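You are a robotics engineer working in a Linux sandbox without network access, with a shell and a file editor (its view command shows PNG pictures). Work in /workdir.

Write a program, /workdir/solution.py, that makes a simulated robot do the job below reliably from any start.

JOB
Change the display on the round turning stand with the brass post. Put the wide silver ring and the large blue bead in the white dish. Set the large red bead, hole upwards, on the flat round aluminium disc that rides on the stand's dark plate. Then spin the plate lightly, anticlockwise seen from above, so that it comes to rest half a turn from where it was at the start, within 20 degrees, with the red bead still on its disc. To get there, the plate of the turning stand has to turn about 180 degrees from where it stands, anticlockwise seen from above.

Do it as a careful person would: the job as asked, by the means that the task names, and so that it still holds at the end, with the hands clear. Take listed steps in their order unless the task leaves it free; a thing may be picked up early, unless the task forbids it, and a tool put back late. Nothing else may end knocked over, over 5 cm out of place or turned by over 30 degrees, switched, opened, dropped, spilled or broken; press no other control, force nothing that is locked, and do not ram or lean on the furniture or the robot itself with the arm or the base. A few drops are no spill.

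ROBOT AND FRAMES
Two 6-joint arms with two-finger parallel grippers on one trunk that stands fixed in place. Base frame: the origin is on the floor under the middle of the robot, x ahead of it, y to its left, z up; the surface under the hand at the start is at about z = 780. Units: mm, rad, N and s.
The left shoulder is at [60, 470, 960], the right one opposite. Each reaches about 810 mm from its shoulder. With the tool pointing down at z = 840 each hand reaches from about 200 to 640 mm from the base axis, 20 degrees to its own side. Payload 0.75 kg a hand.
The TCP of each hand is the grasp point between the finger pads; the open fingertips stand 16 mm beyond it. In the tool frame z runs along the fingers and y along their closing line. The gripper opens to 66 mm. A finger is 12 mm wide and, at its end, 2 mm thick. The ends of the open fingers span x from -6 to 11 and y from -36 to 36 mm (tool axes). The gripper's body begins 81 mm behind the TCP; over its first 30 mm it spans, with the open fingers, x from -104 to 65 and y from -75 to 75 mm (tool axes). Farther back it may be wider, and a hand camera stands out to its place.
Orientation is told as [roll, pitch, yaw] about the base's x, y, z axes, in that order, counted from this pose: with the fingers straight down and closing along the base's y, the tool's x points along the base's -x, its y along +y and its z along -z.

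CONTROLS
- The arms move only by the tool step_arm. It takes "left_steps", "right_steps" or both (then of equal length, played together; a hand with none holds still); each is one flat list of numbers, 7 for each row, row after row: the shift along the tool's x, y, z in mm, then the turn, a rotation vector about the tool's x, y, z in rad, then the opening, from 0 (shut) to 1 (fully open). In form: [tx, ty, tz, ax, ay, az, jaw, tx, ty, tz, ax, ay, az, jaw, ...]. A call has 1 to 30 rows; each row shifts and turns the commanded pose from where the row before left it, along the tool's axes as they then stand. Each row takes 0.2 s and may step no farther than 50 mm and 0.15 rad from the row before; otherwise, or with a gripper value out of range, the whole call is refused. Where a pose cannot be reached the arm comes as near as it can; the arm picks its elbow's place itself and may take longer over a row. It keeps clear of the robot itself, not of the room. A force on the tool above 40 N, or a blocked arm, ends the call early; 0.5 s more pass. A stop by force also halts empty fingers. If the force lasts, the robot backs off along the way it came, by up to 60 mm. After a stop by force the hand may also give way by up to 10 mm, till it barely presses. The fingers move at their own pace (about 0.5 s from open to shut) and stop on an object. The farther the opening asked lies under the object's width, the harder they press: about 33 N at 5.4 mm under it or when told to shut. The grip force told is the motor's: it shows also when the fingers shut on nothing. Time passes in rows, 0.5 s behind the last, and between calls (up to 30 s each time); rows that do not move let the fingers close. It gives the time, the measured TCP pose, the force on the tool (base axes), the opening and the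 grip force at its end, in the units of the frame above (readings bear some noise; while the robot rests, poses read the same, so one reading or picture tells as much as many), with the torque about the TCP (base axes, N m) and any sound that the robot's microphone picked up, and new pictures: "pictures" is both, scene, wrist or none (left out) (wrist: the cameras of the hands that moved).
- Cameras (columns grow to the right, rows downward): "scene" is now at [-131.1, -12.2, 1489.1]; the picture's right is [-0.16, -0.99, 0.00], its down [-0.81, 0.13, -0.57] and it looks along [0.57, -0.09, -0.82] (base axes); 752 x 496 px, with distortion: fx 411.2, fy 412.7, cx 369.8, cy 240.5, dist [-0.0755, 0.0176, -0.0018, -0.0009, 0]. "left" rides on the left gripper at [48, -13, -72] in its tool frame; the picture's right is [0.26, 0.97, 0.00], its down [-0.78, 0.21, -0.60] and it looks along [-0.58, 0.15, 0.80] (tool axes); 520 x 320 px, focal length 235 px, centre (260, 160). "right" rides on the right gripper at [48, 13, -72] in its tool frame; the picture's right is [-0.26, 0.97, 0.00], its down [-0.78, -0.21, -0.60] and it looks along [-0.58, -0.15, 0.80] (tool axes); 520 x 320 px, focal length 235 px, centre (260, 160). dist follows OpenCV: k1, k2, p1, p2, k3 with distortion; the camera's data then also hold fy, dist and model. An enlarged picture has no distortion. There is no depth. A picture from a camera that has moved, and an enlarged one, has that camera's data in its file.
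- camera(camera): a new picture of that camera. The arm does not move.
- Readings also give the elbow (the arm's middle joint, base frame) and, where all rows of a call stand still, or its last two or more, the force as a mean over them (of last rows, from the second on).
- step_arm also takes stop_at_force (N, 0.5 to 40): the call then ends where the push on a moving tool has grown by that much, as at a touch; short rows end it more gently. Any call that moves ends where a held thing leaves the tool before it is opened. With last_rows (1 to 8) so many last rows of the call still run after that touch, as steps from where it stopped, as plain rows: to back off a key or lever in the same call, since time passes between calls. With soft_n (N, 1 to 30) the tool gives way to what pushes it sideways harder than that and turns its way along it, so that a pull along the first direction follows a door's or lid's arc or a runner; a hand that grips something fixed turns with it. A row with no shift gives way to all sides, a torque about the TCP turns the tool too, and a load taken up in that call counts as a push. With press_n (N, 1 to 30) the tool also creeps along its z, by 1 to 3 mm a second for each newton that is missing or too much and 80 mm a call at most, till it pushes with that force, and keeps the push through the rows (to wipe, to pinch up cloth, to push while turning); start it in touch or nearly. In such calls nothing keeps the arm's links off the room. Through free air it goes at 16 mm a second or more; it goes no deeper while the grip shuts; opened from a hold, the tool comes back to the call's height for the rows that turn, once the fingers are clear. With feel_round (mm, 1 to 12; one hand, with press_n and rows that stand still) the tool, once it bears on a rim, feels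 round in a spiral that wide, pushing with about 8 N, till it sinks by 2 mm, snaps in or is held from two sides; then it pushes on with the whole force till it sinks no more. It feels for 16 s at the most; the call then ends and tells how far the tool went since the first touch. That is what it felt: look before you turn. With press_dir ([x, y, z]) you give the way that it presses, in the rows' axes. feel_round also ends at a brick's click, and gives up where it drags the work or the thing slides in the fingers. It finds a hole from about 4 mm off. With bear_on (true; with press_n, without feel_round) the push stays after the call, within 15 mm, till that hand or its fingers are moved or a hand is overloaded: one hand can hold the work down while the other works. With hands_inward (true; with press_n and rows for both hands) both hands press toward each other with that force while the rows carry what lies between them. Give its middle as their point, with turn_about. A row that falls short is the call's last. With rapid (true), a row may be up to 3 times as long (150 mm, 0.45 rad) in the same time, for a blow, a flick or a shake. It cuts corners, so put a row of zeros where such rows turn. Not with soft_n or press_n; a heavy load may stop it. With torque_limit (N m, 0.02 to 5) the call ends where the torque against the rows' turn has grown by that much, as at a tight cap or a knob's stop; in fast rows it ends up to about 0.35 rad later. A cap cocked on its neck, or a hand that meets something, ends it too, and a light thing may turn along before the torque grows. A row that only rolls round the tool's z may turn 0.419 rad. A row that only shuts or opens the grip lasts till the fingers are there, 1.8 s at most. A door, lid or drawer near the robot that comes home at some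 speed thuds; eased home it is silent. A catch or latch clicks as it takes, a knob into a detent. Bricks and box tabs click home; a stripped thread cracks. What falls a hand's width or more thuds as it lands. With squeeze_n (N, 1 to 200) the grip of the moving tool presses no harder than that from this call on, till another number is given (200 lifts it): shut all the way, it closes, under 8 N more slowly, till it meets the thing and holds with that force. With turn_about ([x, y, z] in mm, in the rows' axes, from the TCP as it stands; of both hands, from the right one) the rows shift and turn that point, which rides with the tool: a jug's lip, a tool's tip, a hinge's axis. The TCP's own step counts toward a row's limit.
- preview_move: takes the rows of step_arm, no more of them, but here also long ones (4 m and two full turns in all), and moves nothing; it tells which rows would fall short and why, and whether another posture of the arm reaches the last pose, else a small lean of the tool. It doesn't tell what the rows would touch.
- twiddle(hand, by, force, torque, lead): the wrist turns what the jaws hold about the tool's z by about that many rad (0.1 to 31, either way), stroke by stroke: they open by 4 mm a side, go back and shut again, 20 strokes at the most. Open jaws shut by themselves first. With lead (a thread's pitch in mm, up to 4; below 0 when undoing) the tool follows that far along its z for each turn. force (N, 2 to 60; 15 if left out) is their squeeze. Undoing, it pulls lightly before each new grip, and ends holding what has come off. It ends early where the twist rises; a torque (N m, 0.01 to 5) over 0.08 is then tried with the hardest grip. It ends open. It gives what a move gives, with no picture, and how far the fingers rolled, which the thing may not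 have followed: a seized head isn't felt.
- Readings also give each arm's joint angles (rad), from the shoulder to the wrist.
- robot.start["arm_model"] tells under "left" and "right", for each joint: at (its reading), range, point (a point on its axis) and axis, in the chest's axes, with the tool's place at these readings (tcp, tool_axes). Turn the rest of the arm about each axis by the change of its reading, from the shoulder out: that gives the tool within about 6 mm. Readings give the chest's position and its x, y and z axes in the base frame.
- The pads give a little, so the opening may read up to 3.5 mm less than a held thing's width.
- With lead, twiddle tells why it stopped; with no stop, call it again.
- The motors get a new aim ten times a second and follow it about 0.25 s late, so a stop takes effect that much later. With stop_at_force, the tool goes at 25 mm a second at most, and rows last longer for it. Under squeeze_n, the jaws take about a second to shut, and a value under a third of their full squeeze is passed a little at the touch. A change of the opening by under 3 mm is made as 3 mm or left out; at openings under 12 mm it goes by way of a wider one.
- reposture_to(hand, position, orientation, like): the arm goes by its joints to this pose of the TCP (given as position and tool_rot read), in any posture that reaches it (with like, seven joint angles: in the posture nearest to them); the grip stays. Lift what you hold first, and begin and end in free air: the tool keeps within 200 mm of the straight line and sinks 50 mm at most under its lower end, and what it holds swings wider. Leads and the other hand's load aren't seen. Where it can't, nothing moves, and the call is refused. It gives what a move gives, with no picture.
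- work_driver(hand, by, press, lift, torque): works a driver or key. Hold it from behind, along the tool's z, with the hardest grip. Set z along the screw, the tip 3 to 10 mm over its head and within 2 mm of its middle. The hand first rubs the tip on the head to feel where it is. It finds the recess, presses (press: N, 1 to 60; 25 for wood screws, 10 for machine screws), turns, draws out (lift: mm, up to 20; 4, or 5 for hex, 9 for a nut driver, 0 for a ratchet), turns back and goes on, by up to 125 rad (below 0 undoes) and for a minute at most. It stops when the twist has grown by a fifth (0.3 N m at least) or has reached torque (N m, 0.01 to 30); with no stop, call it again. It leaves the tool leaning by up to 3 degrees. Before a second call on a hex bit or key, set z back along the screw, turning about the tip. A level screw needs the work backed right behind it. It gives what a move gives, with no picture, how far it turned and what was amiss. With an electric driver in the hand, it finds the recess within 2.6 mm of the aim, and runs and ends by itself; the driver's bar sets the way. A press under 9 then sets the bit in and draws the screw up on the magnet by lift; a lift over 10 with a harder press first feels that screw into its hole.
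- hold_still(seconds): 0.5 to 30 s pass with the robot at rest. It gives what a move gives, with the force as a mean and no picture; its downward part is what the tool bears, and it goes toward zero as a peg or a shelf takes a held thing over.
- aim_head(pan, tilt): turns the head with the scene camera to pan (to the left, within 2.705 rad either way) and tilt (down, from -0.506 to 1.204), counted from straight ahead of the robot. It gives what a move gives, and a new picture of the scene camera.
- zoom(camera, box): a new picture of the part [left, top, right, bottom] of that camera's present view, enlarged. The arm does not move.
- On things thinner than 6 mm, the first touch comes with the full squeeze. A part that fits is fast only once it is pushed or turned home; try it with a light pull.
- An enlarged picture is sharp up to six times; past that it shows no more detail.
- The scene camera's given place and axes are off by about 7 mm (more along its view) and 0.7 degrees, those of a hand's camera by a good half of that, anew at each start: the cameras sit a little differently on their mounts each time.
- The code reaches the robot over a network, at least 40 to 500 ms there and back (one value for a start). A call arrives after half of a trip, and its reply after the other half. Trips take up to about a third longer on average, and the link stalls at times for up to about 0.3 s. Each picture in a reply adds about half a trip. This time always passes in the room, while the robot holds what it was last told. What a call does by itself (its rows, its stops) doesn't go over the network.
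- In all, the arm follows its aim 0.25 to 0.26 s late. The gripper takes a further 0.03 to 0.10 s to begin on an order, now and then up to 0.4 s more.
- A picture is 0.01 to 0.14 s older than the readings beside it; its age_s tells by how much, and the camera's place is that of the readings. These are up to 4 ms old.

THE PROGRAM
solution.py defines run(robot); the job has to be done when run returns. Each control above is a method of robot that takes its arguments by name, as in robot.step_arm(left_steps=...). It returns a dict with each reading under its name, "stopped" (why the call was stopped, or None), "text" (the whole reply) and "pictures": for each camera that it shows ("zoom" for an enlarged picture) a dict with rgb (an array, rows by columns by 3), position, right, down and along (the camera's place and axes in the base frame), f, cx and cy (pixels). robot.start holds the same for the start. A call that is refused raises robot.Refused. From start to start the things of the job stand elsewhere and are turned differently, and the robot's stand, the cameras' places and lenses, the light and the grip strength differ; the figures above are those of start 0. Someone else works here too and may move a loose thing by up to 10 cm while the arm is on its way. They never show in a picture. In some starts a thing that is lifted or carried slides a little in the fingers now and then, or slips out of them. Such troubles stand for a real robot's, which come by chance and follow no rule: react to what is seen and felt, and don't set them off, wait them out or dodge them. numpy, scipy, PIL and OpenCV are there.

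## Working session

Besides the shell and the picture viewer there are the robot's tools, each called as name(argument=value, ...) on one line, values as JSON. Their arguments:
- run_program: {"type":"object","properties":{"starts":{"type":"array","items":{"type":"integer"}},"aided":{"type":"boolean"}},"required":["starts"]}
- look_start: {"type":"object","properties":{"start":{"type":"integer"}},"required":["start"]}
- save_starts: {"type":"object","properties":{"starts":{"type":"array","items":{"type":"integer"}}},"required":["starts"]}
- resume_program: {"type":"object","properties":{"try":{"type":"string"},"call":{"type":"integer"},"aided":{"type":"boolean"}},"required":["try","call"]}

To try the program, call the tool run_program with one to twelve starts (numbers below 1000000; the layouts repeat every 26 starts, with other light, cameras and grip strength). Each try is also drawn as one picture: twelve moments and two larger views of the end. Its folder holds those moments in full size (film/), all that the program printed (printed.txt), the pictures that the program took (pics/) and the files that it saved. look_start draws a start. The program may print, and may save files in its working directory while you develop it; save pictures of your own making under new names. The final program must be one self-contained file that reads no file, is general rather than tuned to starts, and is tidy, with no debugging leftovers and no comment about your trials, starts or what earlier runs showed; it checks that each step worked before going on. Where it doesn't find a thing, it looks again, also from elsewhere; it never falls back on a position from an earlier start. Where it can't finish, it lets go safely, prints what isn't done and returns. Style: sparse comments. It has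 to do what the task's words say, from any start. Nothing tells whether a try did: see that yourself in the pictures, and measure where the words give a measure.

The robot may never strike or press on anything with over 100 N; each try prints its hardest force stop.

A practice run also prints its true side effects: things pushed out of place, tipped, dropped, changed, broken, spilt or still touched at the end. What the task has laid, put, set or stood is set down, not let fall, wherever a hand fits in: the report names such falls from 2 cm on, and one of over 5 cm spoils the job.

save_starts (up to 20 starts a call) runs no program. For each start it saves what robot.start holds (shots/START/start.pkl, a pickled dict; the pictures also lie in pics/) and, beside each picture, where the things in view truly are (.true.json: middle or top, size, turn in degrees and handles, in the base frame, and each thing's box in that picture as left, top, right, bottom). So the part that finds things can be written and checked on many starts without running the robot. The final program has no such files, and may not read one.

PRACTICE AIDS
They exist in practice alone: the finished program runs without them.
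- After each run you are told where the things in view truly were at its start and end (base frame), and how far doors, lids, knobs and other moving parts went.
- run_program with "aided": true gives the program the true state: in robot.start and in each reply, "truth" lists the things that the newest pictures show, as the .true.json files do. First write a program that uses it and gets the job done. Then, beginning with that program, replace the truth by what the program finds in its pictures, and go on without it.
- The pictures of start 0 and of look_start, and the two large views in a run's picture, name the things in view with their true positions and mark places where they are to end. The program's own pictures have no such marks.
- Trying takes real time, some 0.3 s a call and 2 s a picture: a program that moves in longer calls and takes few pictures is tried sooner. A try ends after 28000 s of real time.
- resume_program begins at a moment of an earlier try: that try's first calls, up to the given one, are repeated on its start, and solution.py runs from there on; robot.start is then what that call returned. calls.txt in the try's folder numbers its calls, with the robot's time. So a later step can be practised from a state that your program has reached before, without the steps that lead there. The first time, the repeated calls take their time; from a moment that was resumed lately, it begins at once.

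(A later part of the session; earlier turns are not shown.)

run_program(starts=[0], aided=true)

```text
start 0: the program ran to its end; ended at 99 s after 84 calls; force stops 0; side effects: none; picture: runs/007_start0/film.png
truly, at the start (base frame, mm): wide silver ring middle [397.0, 33.0, 815.0], turned 145.0 degrees; trinket dish middle [385.0, 229.0, 792.0], turned -16.0 degrees; large blue ceramic bead middle [416.0, -17.0, 819.0], turned -19.0 degrees; large red ceramic bead middle [308.0, -96.0, 787.0], turned 121.0 degrees; aluminium pendant blank middle [321.0, 24.0, 813.0], turned 33.0 degrees; plate of the turning stand middle [360.0, 0.0, 813.0], turned to -0.0 degrees (shut 0.0, open 360.0); turning display stand middle [360.0, 0.0, 790.0], turned -90.0 degrees; start key of the UV lamp middle [565.0, 125.0, 869.0], slid to -0.0 (shut 0.0, open 2.0); tray of the UV lamp middle [565.0, 165.0, 802.0], slid to 0.0 (shut 0.0, open 92.0); UV resin lamp middle [595.0, 165.0, 824.0], turned -90.0 degrees; mould of pink resin gel middle [505.0, 300.0, 788.0], turned -90.0 degrees; silver flower link middle [559.0, -202.0, 789.0], turned -114.0 degrees; silver flower link middle [558.0, -215.0, 787.0], turned -48.0 degrees; spool of rust brown waxed thread middle [610.0, -255.0, 805.0], turned -90.0 degrees; bead box middle [630.0, -300.0, 805.0], turned -90.0 degrees; lever of the embossing press middle [577.0, 452.0, 1015.0], turned to -0.0 degrees (shut 0.0, open 76.0)
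truly, at the end (base frame, mm): wide silver ring middle [317.0, 23.0, 815.0], turned -103.0 degrees; trinket dish middle [385.0, 229.0, 792.0], turned -16.0 degrees; large blue ceramic bead middle [357.0, 59.0, 819.0], turned 92.0 degrees; large red ceramic bead middle [308.0, -96.0, 787.0], turned 121.0 degrees; aluminium pendant blank middle [353.0, -44.0, 813.0], turned 144.0 degrees; plate of the turning stand middle [361.0, 1.0, 813.0], turned to 111.0 degrees (shut 0.0, open 360.0); turning display stand middle [361.0, 1.0, 790.0], turned -90.0 degrees; start key of the UV lamp middle [565.0, 125.0, 869.0], slid to -0.0 (shut 0.0, open 2.0); tray of the UV lamp middle [565.0, 165.0, 802.0], slid to 0.0 (shut 0.0, open 92.0); UV resin lamp middle [595.0, 165.0, 824.0], turned -90.0 degrees; mould of pink resin gel middle [505.0, 300.0, 788.0], turned -90.0 degrees; silver flower link middle [559.0, -202.0, 789.0], turned -114.0 degrees; lever of the embossing press middle [577.0, 452.0, 1015.0], turned to -0.0 degrees (shut 0.0, open 76.0); ram of the press middle [575.0, 490.0, 927.0], slid to -0.0 (shut 0.0, open 40.0); silver moon charm middle [569.0, -260.0, 790.0], turned -125.0 degrees; silver moon charm middle [570.0, -261.0, 788.0], turned 28.0 degrees
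truly, parts that move: plate of the turning stand turns from 0 (shut) to 360 (open) degrees: -0 at the start, -0 to 111 on the way, 111 at the end; start key of the UV lamp slides from 0 (shut) to 2 (open) mm: -0 at the start, -0 to -0 on the way, -0 at the end; tray of the UV lamp slides from 0 (shut) to 92 (open) mm: 0 at the start, 0 to 0 on the way, 0 at the end; lever of the embossing press turns from 0 (shut) to 76 (open) degrees: -0 at the start, -0 to -0 on the way, -0 at the end; ram of the press slides from 0 (shut) to 40 (open) mm: -0 at the start, -0 to -0 on the way, -0 at the end
.16  -8.32] [ 2.27 38.14 -0.28 -3.24 12.68  4.85]
  err 88 [-0.67 -0.7  -4.32  0.    0.   -0.01] [-3.46 -0.73 -4.79 -7.14  0.16 -1.5 ] [ 2.27 38.14 -0.28 -3.63  0.13  4.85]
  err 88 [-0.07  0.55  3.17 -0.   -0.    0.  ] [-3.46 -0.35 -4.79 -7.14 10.1  -1.5 ] [  2.27  38.14 -11.55  -3.63   0.13   4.59]
  err 88 [ 0.03  0.54  1.96 -0.   -0.    0.  ] [ -3.46  -0.35 -16.95  -7.14  10.1   -1.5 ] [  2.27  38.14 -11.55  -3.63  10.42   4.59]
  err 78 [-0.64 -0.6  -2.92 -0.    0.    0.  ] [-3.46 -1.43 -5.15 -7.14 10.1  -1.5 ] [  2.27  38.14 -11.55  -3.63   1.44   4.59]
  err 78 [-0.72 -0.64 -2.43  0.    0.    0.  ] [-3.46 -3.06 -5.15 -7.14 -0.18 -3.69] [ 2.27 38.14  2.07 -3.76  1.44  4.59]
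  err 78 [ 0.11  0.91  2.36 -0.   -0.    0.  ] [-3.46 -0.79 -5.15 -7.14  8.59 -8.09] [  2.27  38.14 -10.02  -3.76   1.44   4.59]
23.7 9.8 [14.3] None
spin 0.2 66.4 [41.8] None [-0.   -0.   -0.01 -0.    0.01  0.  ]
    67.4 [41.8]
    68.5 [41.8]
    69.5 [41.8]
    70.6 [41.8]
    71.7 [41.8]
  err 108 [-0.1   0.51  2.66 -0.   -0.    0.01] [ -0.98   4.65 -13.7   -5.04   5.99  -4.46] [ 1.7  34.35 -4.46  2.38 10.7  -2.59]
  err 108 [ 1.79 -0.78 -1.96  0.   -0.   -0.  ] [-0.98  4.61 -7.14 -5.04  5.99 -4.06] [ 1.7  34.35 -4.46 -1.65  2.83 -2.59]
  err 108 [ 0.4  -0.1   0.87 -0.    0.   -0.  ] [-5.09  4.61 -7.14 -1.52  6.62 -4.06] [ 1.7  34.35 -5.45 -1.65  2.83 -2.59]
look [-1.07 -0.26 -0.38  0.    0.   -0.  ] [63 63] [19 22]
  err 98 [-0.01  0.81  5.07 -0.01 -0.   -0.  ] [ -5.09   3.39 -21.68  -1.52   6.62  -4.06] [ 1.7  34.35 -5.45  6.41 14.86  4.79]
  err 98 [ 0.29 -0.04 -0.07  0.   -0.    0.  ] [ -3.31   0.8  -19.12  -1.52   6.62  -4.06] [ 1.7  34.35 -5.45  0.6  11.97  6.16]
  err 88 [ 0.05 -0.16  1.15  0.   -0.    0.  ] [ -3.31   0.27 -22.07 -10.49   6.62  -4.06] [ 5.07 34.35 -5.45  0.6  15.75  5.56]
  err 88 [ 0.78 -0.19 -0.44 -0.   -0.    0.  ] [ -3.31   0.27 -19.94 -10.73   6.62  -4.06] [ 3.78 34.35 -5.45  0.6  12.31  5.56]
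  err 78 [-1.46 -0.13 -2.2  -0.    0.    0.  ] [ -3.45  -0.91 -10.31 -10.73   6.62 -10.57] [ 3.78 34.35 -5.45  0.6   5.99  5.56]
  err 78 [-1.16  0.14  0.59 -0.    0.   -0.  ] [ -3.45  -4.43 -10.31 -10.73   5.06  -6.21] [ 3.78 34.35 -0.83  8.9   5.99  5.56]
  err 78 [ 1.25 -0.02  0.84  0.01 -0.    0.  ] [ -3.45  -0.09 -10.31 -10.73  12.71  -6.21] [  3.78  34.35 -11.77   2.1    5.99   4.26]
23.7 8.0 [41.8] None
spin 0.4 92.2 [111.0] None [-0.    0.   -0.01 -0.    0.01  0.01]
    93.3 [111.0]
    94.3 [111.0]
    95.4 [111.0]
    96.5 [111.0]
    97.5 [111.0]
```

```bash
cd /workdir; cut -c1-170 runs/007_start0/printed.txt | head -48
```

```text
taken
True [ 46.5  -18.28 -87.47]
True [ 47.02   8.78 -87.74]
err [-0.34 -1.51 -0.31 -0.   -0.   -0.02] [[ -1.58 -10.25  -7.73  -5.54  -2.34  -2.  ]
 [ -7.41   9.11   8.42  17.12   0.66   7.68]]
look [-1.13 -5.62  1.46 -0.03 -0.   -0.  ] [90 91] [34 34]
err [ 3.9  -1.54 -0.12  0.01  0.01  0.  ] [[-3.23 -6.96 -7.73 -5.54 -0.73 -4.28]
 [-7.41  9.11  3.82  1.94  0.66  7.68]]
look [ 1.71 -0.21  0.13 -0.    0.01  0.02] [56 59] [25 28]
err [-4.93  2.74  0.63  0.    0.    0.01] [[-3.23 -3.62 -7.73 -8.03  7.83 -4.79]
 [ 3.71  9.11 -4.48  1.94  0.66  7.68]]
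look [ 0.04  0.08 -0.87  0.   -0.    0.01] [65 65] [19 24]
  err 108 [-1.47  0.15 -0.31  0.    0.01 -0.01] [ -2.02  -3.62 -17.81  -4.96   7.83   2.01] [ 1.51 42.91 -4.48 -3.09 15.    7.68]
  err 108 [-0.49  1.31  1.42 -0.01 -0.01  0.01] [ -2.02  -3.62 -15.12  -4.96   7.83   2.01] [ 3.4  38.95 -4.48  2.23  9.08  1.13]
  err 108 [ 0.62 -0.13  1.33 -0.   -0.    0.  ] [ -2.02 -11.13 -15.12  -4.96   4.98  -6.88] [ 2.09 38.95  0.59  2.85  9.08  1.13]
look [ 0.    0.54  0.24 -0.    0.    0.  ] [62 63] [17 22]
  err 98 [ 1.07 -1.06 -1.92  0.01  0.   -0.  ] [ -2.45 -11.13 -12.61  -4.96   4.98  -3.61] [ 2.09 38.95  0.59 -2.86  7.53  1.13]
  err 98 [ 0.6   0.9   3.16 -0.   -0.01  0.  ] [ -2.45 -11.13 -12.61  -6.51   9.99  -3.61] [ 2.09 38.5  -9.12 -2.86  7.53  1.34]
  err 98 [ 0.28  0.32  2.05 -0.   -0.01  0.  ] [ -2.45 -11.13  -7.53  -6.62   9.99  -3.61] [ 2.09 38.5  -9.12 -2.86  1.89  1.34]
  err 88 [-0.39  0.22 -0.97  0.    0.01 -0.  ] [ -2.45  -2.07 -21.09  -6.62   9.99  -3.61] [ 2.09 38.5  -9.12 -2.86 13.86  1.34]
  err 88 [-0.3  -0.13 -1.41  0.    0.   -0.  ] [ -2.45  -2.07 -18.8   -6.62   9.99  -3.61] [ 2.09 39.79 -9.12 -3.55 12.27  1.34]
  err 88 [ 0.48  1.2   2.13 -0.   -0.01  0.  ] [ -2.45  -2.07 -18.8   -6.62   4.64  -3.61] [ 2.09 35.68 -8.56 -3.55 12.27 -1.18]
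  err 78 [-0.08  0.89  1.36 -0.   -0.01 -0.  ] [ -2.45  -6.73 -14.62  -4.53   4.64  -2.94] [ 2.27 35.68 -8.56 -3.55  5.89 -1.18]
  err 78 [-1.13 -1.24 -2.76  0.    0.01 -0.  ] [ -2.45  -2.2  -14.62  -4.53   9.87  -2.94] [ 2.27 35.68 -7.73  0.34  5.89 -1.18]
  err 78 [ 0.11 -0.94 -1.68  0.    0.01 -0.  ] [ -2.45  -2.2  -14.62  -4.53   9.87  -2.94] [  2.27  45.75 -13.4    0.19  13.63   3.85]
23.7 9.7 [0.0] None
spin 0.1 41.5 [14.4] None [ 0.    0.03 -0.01 -0.    0.01  0.01]
    42.6 [14.4]
    43.7 [14.4]
    44.7 [14.4]
    45.8 [14.4]
    46.8 [14.4]
  err 108 [ 1.53  0.49  2.25  0.   -0.01 -0.  ] [ -3.46   0.1  -25.55  -2.98  -0.26   0.05] [  2.27  37.3  -12.71  -3.24  14.96   4.91]
  err 108 [-0.07 -0.29 -3.1   0.    0.    0.  ] [ -3.46   0.1  -17.8   -4.53  -0.26   0.05] [  2.27  40.06 -12.71  -3.24   8.28   4.85]
  err 108 [-1.11 -1.45 -1.48  0.    0.01  0.  ] [ -3.46   0.1  -17.8   -7.99   0.16   0.05] [ 2.27 38.14 -0.28 -3.24  8.28  4.85]
look [ 1.02  0.31 -0.33 -0.   -0.   -0.  ] [60 60] [14 24]
  err 98 [-0.51 -0.09  0.48  0.    0.    0.  ] [ -3.46   0.1  -20.75  -7.14   0.16  -8.32] [ 2.27 38.14 -0.28 -3.24 12.68  4.85]
  err 88 [-0.67 -0.7  -4.32  0.    0.   -0.01] [-3.46 -0.73 -4.79 -7.14  0.16 -1.5 ] [ 2.27 38.14 -0.28 -3.63  0.13  4.85]
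  err 88 [-0.07  0.55  3.17 -0.   -0.    0.  ] [-3.46 -0.35 -4.79 -7.14 10.1  -1.5 ] [  2.27  38.14 -11.55  -3.63   0.13   4.59]
  err 88 [ 0.03  0.54  1.96 -0.   -0.    0.  ] [ -3.46  -0.35 -16.95  -7.14  10.1   -1.5 ] [  2.27  38.14 -11.55  -3.63  10.42   4.59]
  err 78 [-0.64 -0.6  -2.92 -0.    0.    0.  ] [-3.46 -1.43 -5.15 -7.14 10.1  -1.5 ] [  2.27  38.14 -11.55  -3.63   1.44   4.59]
  err 78 [-0.72 -0.64 -2.43  0.    0.    0.  ] [-3.46 -3.06 -5.15 -7.14 -0.18 -3.69] [ 2.27 38.14  2.07 -3.76  1.44  4.59]
  err 78 [ 0.11  0.91  2.36 -0.   -0.    0.  ] [-3.46 -0.79 -5.15 -7.14  8.59 -8.09] [  2.27  38.14 -10.02  -3.76   1.44   4.59]
23.7 9.8 [14.3] None
spin 0.2 66.4 [41.8] None [-0.   -0.   -0.01 -0.    0.01  0.  ]
    67.4 [41.8]
    68.5 [41.8]
    69.5 [41.8]
```

View /workdir/runs/007_start0/film.png

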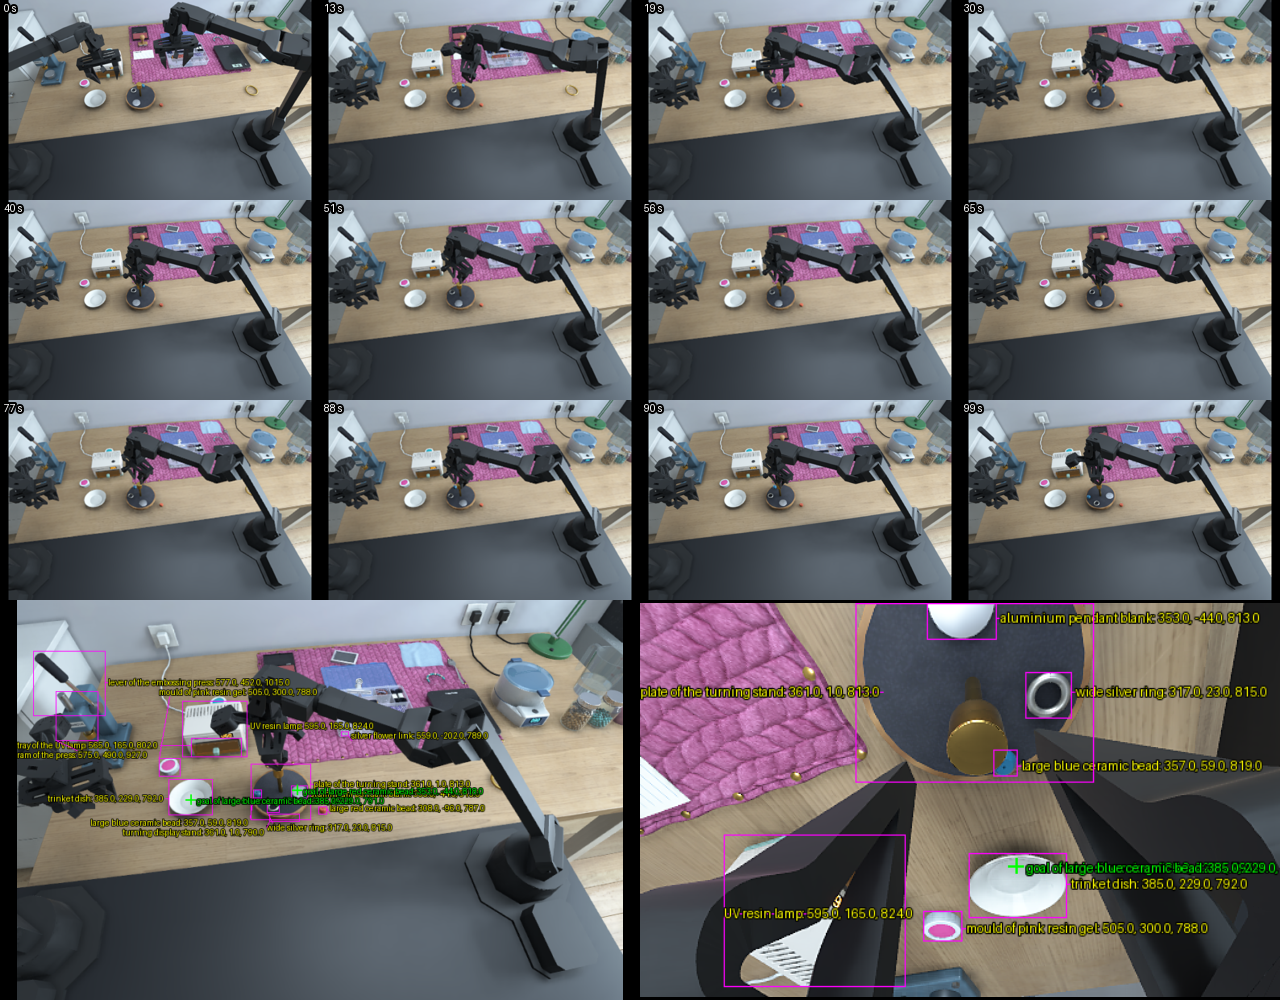

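```bash
cd /workdir; ls; ls src runs; cat build.py; cat src/a_head.py; cat src/b_vision.py
```

```text
build.py
dev.py
fitfinger.py
fitfinger2.py
lib0.py
mont.py
pics
runs
shots
solution.py
src
start0
t1.py
t2.py
tab.py
runs:
003_start0
004_start0
005_start0
006_start0
006_start4
006_start6
007_start0

src:
a_head.py
b_vision.py
c_hand.py
x_knob.py
import sys
parts=['a_head','b_vision','c_hand']+sys.argv[1:]
open('solution.py','w').write(''.join(open(f'src/{p}.py').read() for p in parts).rstrip()+'\n')
"""Change the display on the turning stand, then spin its plate half a turn."""
import itertools

import cv2
import numpy as np
from scipy.spatial.transform import Rotation

TABLE_Z, PLATE_Z, DISC_Z, DISH_RIM_Z, DISH_FLOOR_Z = 780.0, 812.0, 815.0, 804.0, 785.0
FELT_R, PLATE_R, DISC_R, DISH_R = 70.3, 75.0, 19.0, 55.0
POST_R, KNOB_R, KNOB_LOW, KNOB_TOP = 5.0, 12.0, 881.0, 905.0
BEAD_R, BEAD_HALF, RING_R, RING_WIRE = 9.0, 7.0, 11.0, 3.0
TIP = np.array([4.0, 0.0, 16.0])
UP = np.array([0.0, 0.0, 1.0])
DOWNWARD = np.diag([-1.0, 1.0, -1.0])
JOINTS = [0, 1, 3, 4, 5, 6]

WARM, GREY = np.array([1.0, 0.0, -0.8]), np.array([0.33, 0.34, 0.33])
BLUE, RED = np.array([-1.0, 0.2, 0.8]), np.array([1.0, -1.0, 0.0])


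class Unfinished(Exception):
    pass


def rot(vector):
    return cv2.Rodrigues(np.asarray(vector, float))[0]


def rotvec(matrix):
    return Rotation.from_matrix(matrix).as_rotvec()


def norm(v):
    return np.linalg.norm(v, axis=-1)


def unit(v):
    return v / np.maximum(norm(v), 1e-9)[..., None]


def at(point, z):
    return np.array([point[0], point[1], z], float)


def heading(angle):
    return np.stack([np.cos(angle), np.sin(angle), np.zeros_like(angle)], -1)


def bearing(v):
    return float(np.arctan2(v[1], v[0]))


def wrap(angle):
    return (angle + np.pi) % (2 * np.pi) - np.pi


# ---------------------------------------------------------------- pictures

class View:
    """A picture with its camera; the columns of `axes` are right, down and along."""

    def __init__(self, picture, position=None, axes=None):
        self.picture = picture
        self.rgb = picture["rgb"]
        self.position = np.array(picture["position"], float) if position is None else position
        self.axes = np.column_stack([picture[k] for k in ("right", "down", "along")]) if axes is None else axes
        self.focal = np.array([picture["f"], picture.get("fy", picture["f"])])
        self.centre = np.array([picture["cx"], picture["cy"]])
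        self.size = np.array(self.rgb.shape[1::-1])

    def moved(self, change, pivot):
        turn = rot(change[3:6])
        return View(self.picture, pivot + change[:3] + turn @ (self.position - pivot), turn @ self.axes)

    def project(self, points):
        local = (np.asarray(points, float) - self.position) @ self.axes
        xy = local[..., :2] / np.maximum(local[..., 2:], 1e-3)
        if self.picture.get("dist") is not None:
            k1, k2, p1, p2, k3 = self.picture["dist"]
            x, y = xy[..., 0], xy[..., 1]
            r2 = np.minimum(x * x + y * y, 2.5)
            gain = 1 + r2 * (k1 + r2 * (k2 + r2 * k3))
            xy = np.stack([x * gain + 2 * p1 * x * y + p2 * (r2 + 2 * x * x),
                           y * gain + 2 * p2 * x * y + p1 * (r2 + 2 * y * y)], -1)
        return self.centre + self.focal * xy

    def holds(self, pixels, margin=2.0):
        return np.all((pixels > margin) & (pixels < self.size - margin), axis=-1)

    def scale(self, point):
        return self.focal[0] / max((point - self.position) @ self.axes[:, 2], 1.0)

    def colours(self, pixels):
        if "smooth" not in self.picture:
            self.picture["smooth"] = cv2.GaussianBlur(self.rgb.astype(np.float32), (0, 0), 0.8)
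        grid = np.clip(np.atleast_2d(pixels) - 0.5, -9, 9999).astype(np.float32)
        flat = grid.reshape(-1, grid.shape[-2], 2)
        seen = cv2.remap(self.picture["smooth"], flat, None, cv2.INTER_LINEAR, borderMode=cv2.BORDER_REPLICATE)
        return seen.reshape(pixels.shape[:-1] + (3,))

    def plan(self, middle, half, step):
        """The picture laid on the level plane through `middle`: points, colours, visibility."""
        half = np.broadcast_to(half, 2)
        xs, ys = (np.arange(-h, h + step / 2, step) for h in half)
        points = middle + np.stack(np.broadcast_arrays(xs[:, None], ys[None], 0.0), -1)
        pixels = self.project(points)
        return points, self.colours(pixels), self.holds(pixels)


# An outline is (points, tangents, colour weights that are higher inside), with the inside on the left.

def circle(middle, radius, colour, count=60, normal=UP):
    first = unit(np.cross(normal, [0.13, 0.99, 0.07]))
    second = np.cross(normal, first)
    angle = np.linspace(0, 2 * np.pi, count, endpoint=False)[:, None]
    return (middle + radius * (first * np.cos(angle) + second * np.sin(angle)),
            second * np.cos(angle) - first * np.sin(angle), colour)


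def line(start, end, colour, count):
    share = np.linspace(0, 1, count + 2)[1:-1, None]
    return start + share * (end - start), np.tile(unit(end - start), (count, 1)), colour


def ball_outline(view, middle, colour):
    toward = view.position - middle
    sine = BEAD_R / norm(toward)
    return [circle(middle + toward * sine ** 2, BEAD_R * np.sqrt(1 - sine ** 2), colour, 48, unit(toward))]


def ring_outline(view, middle):
    core, tangents, _ = circle(middle, RING_R, GREY, 40)
    across = unit(np.cross(tangents, view.position - core))
    return [(core + RING_WIRE * across, tangents, GREY), (core - RING_WIRE * across, -tangents, GREY)]


def shaft_outline(view, middle, radius, low, high, count):
    toward = at(view.position - middle, 0)
    swing = np.arccos(min(radius / norm(toward), 0.99))
    one, other = (middle + radius * heading(bearing(toward) + s) for s in (swing, -swing))
    return [line(at(one, low), at(one, high), WARM, count), line(at(other, high), at(other, low), WARM, count)]


def stand_outline(view, middle):
    return ([circle(at(middle, PLATE_Z), FELT_R, -WARM, 112)]
            + shaft_outline(view, middle, POST_R, PLATE_Z + 3, KNOB_LOW, 16)
            + shaft_outline(view, middle, KNOB_R, KNOB_LOW + 1, KNOB_TOP - 1, 6))


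def behind_post(view, points, middle, margin=1.5):
    """Which of these points the post or its knob hides."""
    hidden = np.zeros(len(points), bool)
    ray = points - view.position
    for radius, low, high in ((POST_R, PLATE_Z, KNOB_LOW), (KNOB_R, KNOB_LOW, KNOB_TOP)):
        share = (ray[:, :2] @ (middle - view.position)[:2]) / np.maximum(norm(ray[:, :2]) ** 2, 1e-6)
        drop = np.minimum(ray[:, 2], -1e-6)
        share = np.clip(share, (high + margin - view.position[2]) / drop, (low - margin - view.position[2]) / drop)
        near = norm((view.position + share[:, None] * ray - middle)[:, :2]) < radius + margin
        own = (norm((points - middle)[:, :2]) < radius + 0.5) & (points[:, 2] >= low)
        hidden |= near & (share > 0) & (share < 1) & ~own
    return hidden


def trace(view, outlines):
    points, tangents = (np.concatenate([o[i] for o in outlines]) for i in (0, 1))
    pixels = view.project(points)
    along = unit(view.project(points + 0.05 * tangents) - pixels)
    weights = np.concatenate([np.tile(o[2], (len(o[0]), 1)) for o in outlines])
    return points, pixels, np.stack([-along[:, 1], along[:, 0]], -1), weights


def find_edges(view, pixels, outward, weights, reach):
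    """Offset and contrast of the best edge across each outline point."""
    offsets = np.arange(-np.ceil(reach) - 1, np.ceil(reach) + 1.01, 0.5)
    profile = np.einsum("nkc,nc->nk", view.colours(pixels[:, None] + offsets[:, None] * outward[:, None]), weights)
    fall, offsets = profile[:, :-4] - profile[:, 4:], offsets[2:-2]
    rows = np.arange(len(pixels))
    best = np.argmax((fall * np.exp(-0.5 * (offsets / reach) ** 2))[:, 1:-1], axis=1) + 1
    before, peak, after = (fall[rows, best + i] for i in (-1, 0, 1))
    shift = np.clip(0.5 * (before - after) / np.minimum(before - 2 * peak + after, -1e-6), -1.5, 1.5)
    return offsets[best] + 0.5 * shift, peak


def fit(model, spread, reach, hidden=None, start=None):
    """Fit model(x) -> (view, outlines) to the picture's edges; x has a normal prior about zero.

    Returns x, its covariance and, for each outline, how many points agree and how many are in view.
    """
    spread = np.asarray(spread, float)
    x = np.zeros(len(spread)) if start is None else np.array(start, float)
    for reach_now in (reach, 0.7 * reach, 0.5 * reach, 3.0, 2.0, 2.0):
        reach_now = max(reach_now, 2.0)
        view, outlines = model(x)
        points, pixels, outward, weights = trace(view, outlines)
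        used = view.holds(pixels, 3)
        if hidden is not None:
            used &= ~hidden(view, points)
        offset, contrast = find_edges(view, pixels, outward, weights, reach_now)
        trust = used * np.clip((contrast - 3) / 12, 0, 1)
        slopes = np.stack([np.sum((trace(*model(x + 0.01 * s))[1] - pixels) * outward, 1) / 0.01
                           for s in np.diag(spread)], 1)
        step = np.zeros(len(x))
        for _ in range(6):
            weight = trust / (1 + ((offset - slopes @ step) / (0.3 * reach_now)) ** 2) ** 1.5
            information = slopes.T @ (slopes * weight[:, None]) + np.eye(len(x))
            step = np.linalg.solve(information, slopes.T @ (weight * offset) - x / spread)
        x = x + step * spread
    agrees = (trust > 0.3) & (np.abs(offset - slopes @ step) < 1.3)
    cuts = np.cumsum([len(o[0]) for o in outlines])[:-1]
    counts = np.array([[a.sum(), u.sum()] for a, u in zip(np.split(agrees, cuts), np.split(used, cuts))])
    return x, np.linalg.inv(information) * np.outer(spread, spread), counts


def best_shift(view, outlines, reach, step, hidden=None, width=2.0):
    """The shift in pixels that best lays the outlines on the picture's edges."""
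    points, pixels, outward, weights = trace(view, outlines)
    span = np.arange(-reach, reach + 0.1, step)
    shifts = np.stack(np.meshgrid(span, span), -1).reshape(-1, 2)
    trial = pixels + shifts[:, None]
    fall = np.einsum("snc,nc->sn", view.colours(trial - width * outward) - view.colours(trial + width * outward),
                     weights)
    used = view.holds(trial, 3)
    if hidden is not None:
        used &= ~hidden(view, points)
    score = np.sum(np.tanh(fall / 35) * used, axis=1) * np.exp(-0.1 * (norm(shifts) / reach) ** 2)
    return shifts[np.argmax(score)]


# ---------------------------------------------------------------- the hand's shape, about its fingertips

def hand_distance(points, opening, lens):
    """Rough distance from points (tool axes, from the middle of the fingertips) to the hand."""
    x, y, back = points[..., 0], np.abs(points[..., 1]) - opening / 2, -points[..., 2]

    def outside(*excess):
        excess = np.stack(excess, -1)
        return norm(np.maximum(excess, 0)) + np.minimum(excess.max(-1), 0)

    rise = np.clip(back, 0, 70)
    finger = outside(0.93 * (np.abs(x) - 5.5 - 0.39 * rise),
                     np.maximum(0.11 * rise - y, 0.9 * (y - 2 - np.minimum(0.48 * rise, 29))), -back)
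    rail = outside(np.abs(x + 2) - 38, np.abs(points[..., 1]) - 75, 97 - back)
    block = outside(np.abs(x + 70) - 36, np.abs(points[..., 1]) - 26, 97 - back)
    camera = norm(points - (lens + [5, 0, -7])) - 14
    return np.minimum(np.minimum(finger, rail), np.minimum(block, camera)), finger


def finger_outline(opening):
    outlines = []
    for side in (-1, 1):
        corners = np.array([[9.4, 14.3, -25], [5.06, 1.62, 0], [5.08, 0, 0], [-5.08, 0, 0], [-18.7, 3.95, -35]])
        corners = (corners + [0, opening / 2 - 0.12, 0]) * [1, side, 1]
        for i, count in ((0, 20), (2, 14), (3, 20)):
            ends = corners[i:i + 2][::side]
            outlines.append(line(ends[0], ends[1], -GREY, count))
    return outlines
```

```bash
cd /workdir; cat src/c_hand.py; cat src/x_knob.py; cat dev.py mont.py
```

```text
# ---------------------------------------------------------------- arms
# A pose is (x, y, z, pitch, roll, side): the middle of the fingertips, the hand's lean toward its
# camera and across that, and the compass angle at which the camera sits.

def attitude(pose):
    return rot(UP * pose[5]) @ rot([0, pose[3], 0]) @ rot([pose[4], 0, 0]) @ np.diag([1.0, -1.0, -1.0])


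def backed(pose, distance):
    return pose - np.r_[attitude(pose)[:, 2] * distance, 0, 0, 0]


def raised(pose, height):
    return np.r_[pose[:2], max(height, pose[2]), pose[3:]]


def between(start, end, step=20.0, turn=0.11):
    count = max(norm(end[:3] - start[:3]) / step, norm(end[3:] - start[3:]) / turn, 1)
    return list(np.linspace(start, end, int(np.ceil(count)) + 1)[1:])


class Chain:
    def __init__(self, model, chest):
        self.zero, self.limits = np.array(model["at"])[JOINTS], np.array(model["range"])[JOINTS]
        self.points, self.axes = np.array(model["point"])[JOINTS] + chest, unit(np.array(model["axis"])[JOINTS])
        self.tcp, self.tool = np.array(model["tcp"]) + chest, rot(rotvec(np.array(model["tool_axes"]).T))

    def forward(self, joints):
        turn, shift, points, axes = np.eye(3), np.zeros(3), [], []
        for axis, point, angle in zip(self.axes, self.points, joints - self.zero):
            points.append(turn @ point + shift)
            axes.append(turn @ axis)
            step = rot(axis * angle)
            shift, turn = shift + turn @ (point - step @ point), turn @ step
        tcp = turn @ self.tcp + shift
        return tcp, turn @ self.tool, np.vstack([np.cross(axes, tcp - points).T, 200 * np.transpose(axes)])

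    def inverse(self, tcp, tool, joints):
        for _ in range(40):
            place, turn, slopes = self.forward(joints)
            miss = np.r_[tcp - place, 200 * cv2.Rodrigues(tool @ turn.T)[0][:, 0]]
            if norm(miss) < 0.005:
                return joints
            step = np.linalg.solve(slopes.T @ slopes + np.eye(6), slopes.T @ miss)
            joints = joints + step * min(1, 0.3 / np.abs(step).max())
        return None


class Hand:
    """An arm whose true pose is estimated: joint offsets, a shift of its base and one of its fingertips."""

    def __init__(self, robot, name):
        self.robot, self.name, self.sign = robot, name, 1 if name == "left" else -1
        self.chain = Chain(robot.start["arm_model"][name], np.array(robot.start["chest position"]))
        self.shoulder = self.chain.points[1]
        self.errors = np.zeros(12)
        self.doubt = np.diag(np.r_[0.02, 0.03, 0.04, 0.05, 0.05, 0.04, 9, 9, 5, 1, 1, 1] ** 2)
        self.lags = np.array([[-1, -8, -9, -4, -4, -2], [4, 28, 4, 3, 7, 7]]) / 1000
        along, right = unit(np.array([-0.5773, 0.1535 * self.sign, 0.802])), np.array([0.257 * self.sign, 0.9664, 0])
        self.lens = np.array([48.0, -13.0 * self.sign, -71.7]) - TIP
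        self.lens_axes = np.column_stack([right, np.cross(along, right), along])
        self.jaw, self.lens_known, self.oriented = 66.0, False, False
        self.read(robot.start)
        self.command, self.ways = self.joints, np.zeros(6)

    def read(self, reply):
        tool = Rotation.from_euler("xyz", reply[self.name + "_tool_rot"]).as_matrix() @ DOWNWARD
        coarse = np.array(reply[self.name + "_joint angles"])[JOINTS]
        slopes = self.chain.forward(coarse)
        miss = np.r_[reply[self.name + "_position"] - slopes[0], 200 * rotvec(tool @ slopes[1].T)]
        self.joints = coarse + np.linalg.solve(slopes[2].T @ slopes[2] + 400 * np.eye(6), slopes[2].T @ miss)
        self.opening = reply[self.name + "_opening"]

    def frame(self, errors=None):
        errors = self.errors if errors is None else errors
        tcp, tool, _ = self.chain.forward(self.joints + errors[:6])
        return tcp + errors[6:9] + tool @ (TIP + errors[9:]), tool

    def pose(self):
        tip, tool = self.frame()
        side, pitch, roll = Rotation.from_matrix(tool @ np.diag([1.0, -1.0, -1.0])).as_euler("ZYX")
        guess = np.pi + self.sign * (self.joints[5] - self.joints[0])
        return np.r_[tip, pitch, roll, guess + wrap(side - guess)]

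    def joints_for(self, pose, seed=None):
        """The joint readings that bring the fingertips to this pose, or None."""
        if seed is None:
            waist = -self.sign * bearing(pose[:3] - self.shoulder)
            seed = np.array([waist, 0.5, 1.3, 0.0, 1.3, waist + self.sign * (pose[5] - np.pi)])
        tool = attitude(pose)
        tcp = pose[:3] - self.errors[6:9] - tool @ (TIP + self.errors[9:])
        joints = self.chain.inverse(tcp, tool, seed + self.errors[:6])
        if joints is None:
            return None
        joints = joints - self.errors[:6]
        room = np.minimum(joints - self.chain.limits[:, 0], self.chain.limits[:, 1] - joints)
        return joints if room.min() > 0.06 and joints[2] > 0.42 and joints[4] > 0.15 else None

    def step(self, rows, **options):
        reply = self.robot.step_arm(**{self.name + "_steps": [float(v) for row in rows for v in row]}, **options)
        self.read(reply)
        return reply

    def rows_to(self, command):
        (start, tool, _), (end, goal, _) = self.chain.forward(self.command), self.chain.forward(command)
        turn = rotvec(tool.T @ goal)
        count = int(max(norm(end - start) / 48, norm(turn) / 0.145)) + 1
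        self.command = command
        return [np.r_[(tool @ rot(turn * i / count)).T @ (end - start) / count, turn / count, self.jaw / 66]
                for i in range(count)]

    def move(self, *poses, step=20.0, rest=1):
        """Follow straight lines through the poses, leading each joint by its friction. False if stopped."""
        path = [self.pose()]
        for pose in poses:
            path += between(path[-1], pose, step)
        first, last, rows, driven = self.joints, self.joints, [], np.zeros(6, bool)
        goals = [first]
        for pose in path[1:]:
            goals.append(self.joints_for(pose, goals[-1]))
            if goals[-1] is None:
                raise Unfinished("a pose is out of reach")
        for goal in goals[1:]:
            going = np.abs(goal - last) > 0.0007
            self.ways = np.where(going, np.sign(goal - last), self.ways)
            last, driven = np.where(going, goal, last), driven | going
            rows += self.rows_to(np.where(going, goal - np.where(self.ways > 0, *self.lags), self.command))
        rows += [np.r_[np.zeros(6), self.jaw / 66]] * rest
        for begin in range(0, len(rows), 30):
            if self.step(rows[begin:begin + 30])["stopped"]:
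                self.command, self.ways = self.joints, np.zeros(6)
                return False
        stuck = np.abs(self.joints - first) < 0.4 * np.minimum(np.abs(last - first), 0.01)
        seen = self.joints - self.command + stuck * np.clip(self.joints - last, -0.004, 0.004)
        for index, way in enumerate((1, -1)):
            self.lags[index] = np.where(driven & (self.ways == way), seen, self.lags[index])
        travel = np.abs(np.diff(goals, axis=0)).sum()
        self.doubt = self.doubt + np.diag(np.r_[[0.0007] * 6, [0.2] * 3, 0, 0, 0] ** 2) * (0.1 + min(travel, 3))
        return True

    def settle(self, pose, within=1.0, tries=4):
        for _ in range(tries):
            if not self.move(pose, step=10.0):
                return False
            if norm(self.pose()[:3] - pose[:3]) < within:
                break
        return True

    def set_jaw(self, width, **options):
        self.jaw = width
        return self.step([np.r_[np.zeros(6), width / 66]] * 2, **options)

    def snap(self):
        reply = self.robot.camera(camera=self.name)
        self.read(reply if self.name + "_position" in reply else self.robot.hold_still(seconds=0.5))
        return reply["pictures"][self.name]

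    def view(self, picture, errors=None):
        tip, tool = self.frame(errors)
        return View(picture, tip + tool @ self.lens, tool @ self.lens_axes)

    def hides(self, view, points):
        """Which of these points the fingers hide from the hand's camera."""
        rays = (points - view.position) @ view.axes @ self.lens_axes.T
        depths = np.array([0.0, -4, -10, -18, -30, -45, -60]) - self.lens[2]
        passing = self.lens + rays[:, None] * np.minimum(depths / np.maximum(rays[:, 2:], 1e-3), 1)[..., None]
        return hand_distance(passing, self.opening, self.lens)[1].min(axis=1) < 1.2

    def find_lens(self):
        """Place the camera on the hand by the outline of the fingertips."""
        self.set_jaw(46.0)
        picture = self.robot.zoom(camera=self.name, box=[150, 50, 370, 185])["pictures"]["zoom"]
        view, outlines, origin = View(picture, self.lens, self.lens_axes), finger_outline(self.opening), np.zeros(3)
        shift = -view.axes[:, :2] @ best_shift(view, outlines, 72, 3, width=4) / view.scale(origin)
        change, _, counts = fit(lambda x: (view.moved(x, origin), outlines), [4, 4, 4, 0.005, 0.005, 0.005], 12,
                                start=np.r_[shift, 0, 0, 0])
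        self.lens_known = counts[:, 0].sum() > max(0.75 * counts[:, 1].sum(), 50) and counts[:, 0].min() > 2
        if self.lens_known:
            found = view.moved(change, origin)
            self.lens, self.lens_axes = found.position, found.axes
        return self.lens_known


def look(hand,C,first=False):
    pic=hand.snap(); L=np.linalg.cholesky(hand.doubt)
    hid=lambda v,P: hand.hides(v,P)|behind_post(v,P,C)
    def model(x): u=hand.view(pic,hand.errors+L@x); return u,stand_outline(u,C)
    v=hand.view(pic); sh=best_shift(v,stand_outline(v,C)[:1],45 if first else 16,2,hid,2.5)
    G=np.stack([(hand.view(pic,hand.errors+L[:,k]*.01).project(C)-v.project(C))/.01 for k in range(12)],1)
    x,cov,n=fit(model,np.ones(12),8,hid,G.T@np.linalg.solve(G@G.T+np.eye(2),sh))
    a=hand.pose(); hand.errors=hand.errors+L@x; hand.doubt=L@cov@L.T
    print('look',hand.pose()-a,n[0],n[1:].sum(0))
def plate(r): return [t['now'] for t in r['truth'] if t['name'].startswith('plate')]
def run(robot):
    np.set_printoptions(precision=2,suppress=True,linewidth=200)
    T={t['name']:np.array(t['centre']) for t in robot.start['truth']}; C=at(T['plate of the turning stand'],812)
    H=[Hand(robot,n) for n in('left','right')]
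    print(robot.camera(camera='left')['text'])
    for h in H: h.move(np.array([280,h.sign*340,960,0.3,0,np.pi])); print(h.find_lens(),h.lens)
    h=H[1]
    for k,(d,side,pitch) in enumerate([((-30,-50,150),4.3,0.1),((-20,-10,130),3.3,0.1),((0,0,112),3.14,0)]):
        p=np.r_[C+d,pitch,0,side]; h.move(p); print('err',h.pose()-p,h.lags*1000); look(h,C,k==0)
    def grip(side):
        p=np.r_[C+[0,0,112]+4*heading(np.array(side)),0,0,side]; h.set_jaw(44); h.move(p)
        for z in(108,98,88,78):
            p[2]=812+z
            for i in range(3):
                h.move(p,step=10); print('  err',z,h.pose()-p,h.lags[0]*1000,h.lags[1]*1000)
                if norm((h.pose()-p)[:3])<1:break
            if z==108: look(h,C)
        r=h.set_jaw(0,squeeze_n=10,pictures='both'); print(r['right_opening'],r['right_finger_force'],plate(r),r['stopped'])
        return p
    def watch():
        for i in range(5):
            r=robot.hold_still(seconds=0.5); print('   ',r['clock'],plate(r))
    for w in (0.1,0.2,0.4):
        p=grip(2.2)
        r=h.step([[0,0,0,0,0,-w,0]]*3+[[0,0,0,0,0,-w,44/66]]*3); h.jaw=44; h.command=h.command+[0,0,0,0,0,-6*w]
        print('spin',w,r['clock'],plate(r),r['stopped'],h.joints-h.command); watch()
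        p=h.pose();p[2]+=35;h.move(p)
import json,numpy as np,cv2
from lib0 import *
def load(path):
    p=json.load(open(path.replace('.png','.json')))
    for k in('position','right','down','along','dist'):
        if k in p:p[k]=np.array(p[k],float)
    p['rgb']=cv2.imread(path)[:,:,::-1].copy(); return p
def rect(p,c,half,z,res=0.25):
    g=np.arange(-half,half+res/2,res); Y,X=np.meshgrid(c[1]-g,c[0]-g)
    u=proj(p,np.c_[X.ravel(),Y.ravel(),np.full(X.size,z)]).astype(np.float32)-0.5
    return cv2.remap(p['rgb'],u[:,0].reshape(X.shape),u[:,1].reshape(X.shape),cv2.INTER_LINEAR)
def save(n,im): cv2.imwrite(n,im[:,:,::-1])
def hit(p,u,z):
    u=np.atleast_2d(u).astype(float); d=p['along']+((u[:,0]-p['cx'])/p['f'])[:,None]*p['right']+((u[:,1]-p['cy'])/p['f'])[:,None]*p['down']
    return p['position']+d*((z-p['position'][2])/d[:,2])[:,None]
import sys
from PIL import Image, ImageDraw
def mont(files,out,cols=2,w=None):
    ims=[Image.open(f).convert('RGB') for f in files]
    if w: ims=[i.resize((w,int(i.height*w/i.width)),Image.LANCZOS) for i in ims]
    W=max(i.width for i in ims);H=max(i.height for i in ims)
    m=Image.new('RGB',(W*cols,H*((len(ims)+cols-1)//cols)))
    for k,i in enumerate(ims):
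        m.paste(i,((k%cols)*W,(k//cols)*H)); ImageDraw.Draw(m).text(((k%cols)*W+3,(k//cols)*H+3),'/'.join(files[k].split('/')[-3::2]),fill=(255,255,0))
    m.save(out)
if __name__=='__main__':
    mont(sys.argv[4:],sys.argv[1],int(sys.argv[2]),int(sys.argv[3]) or None)
```

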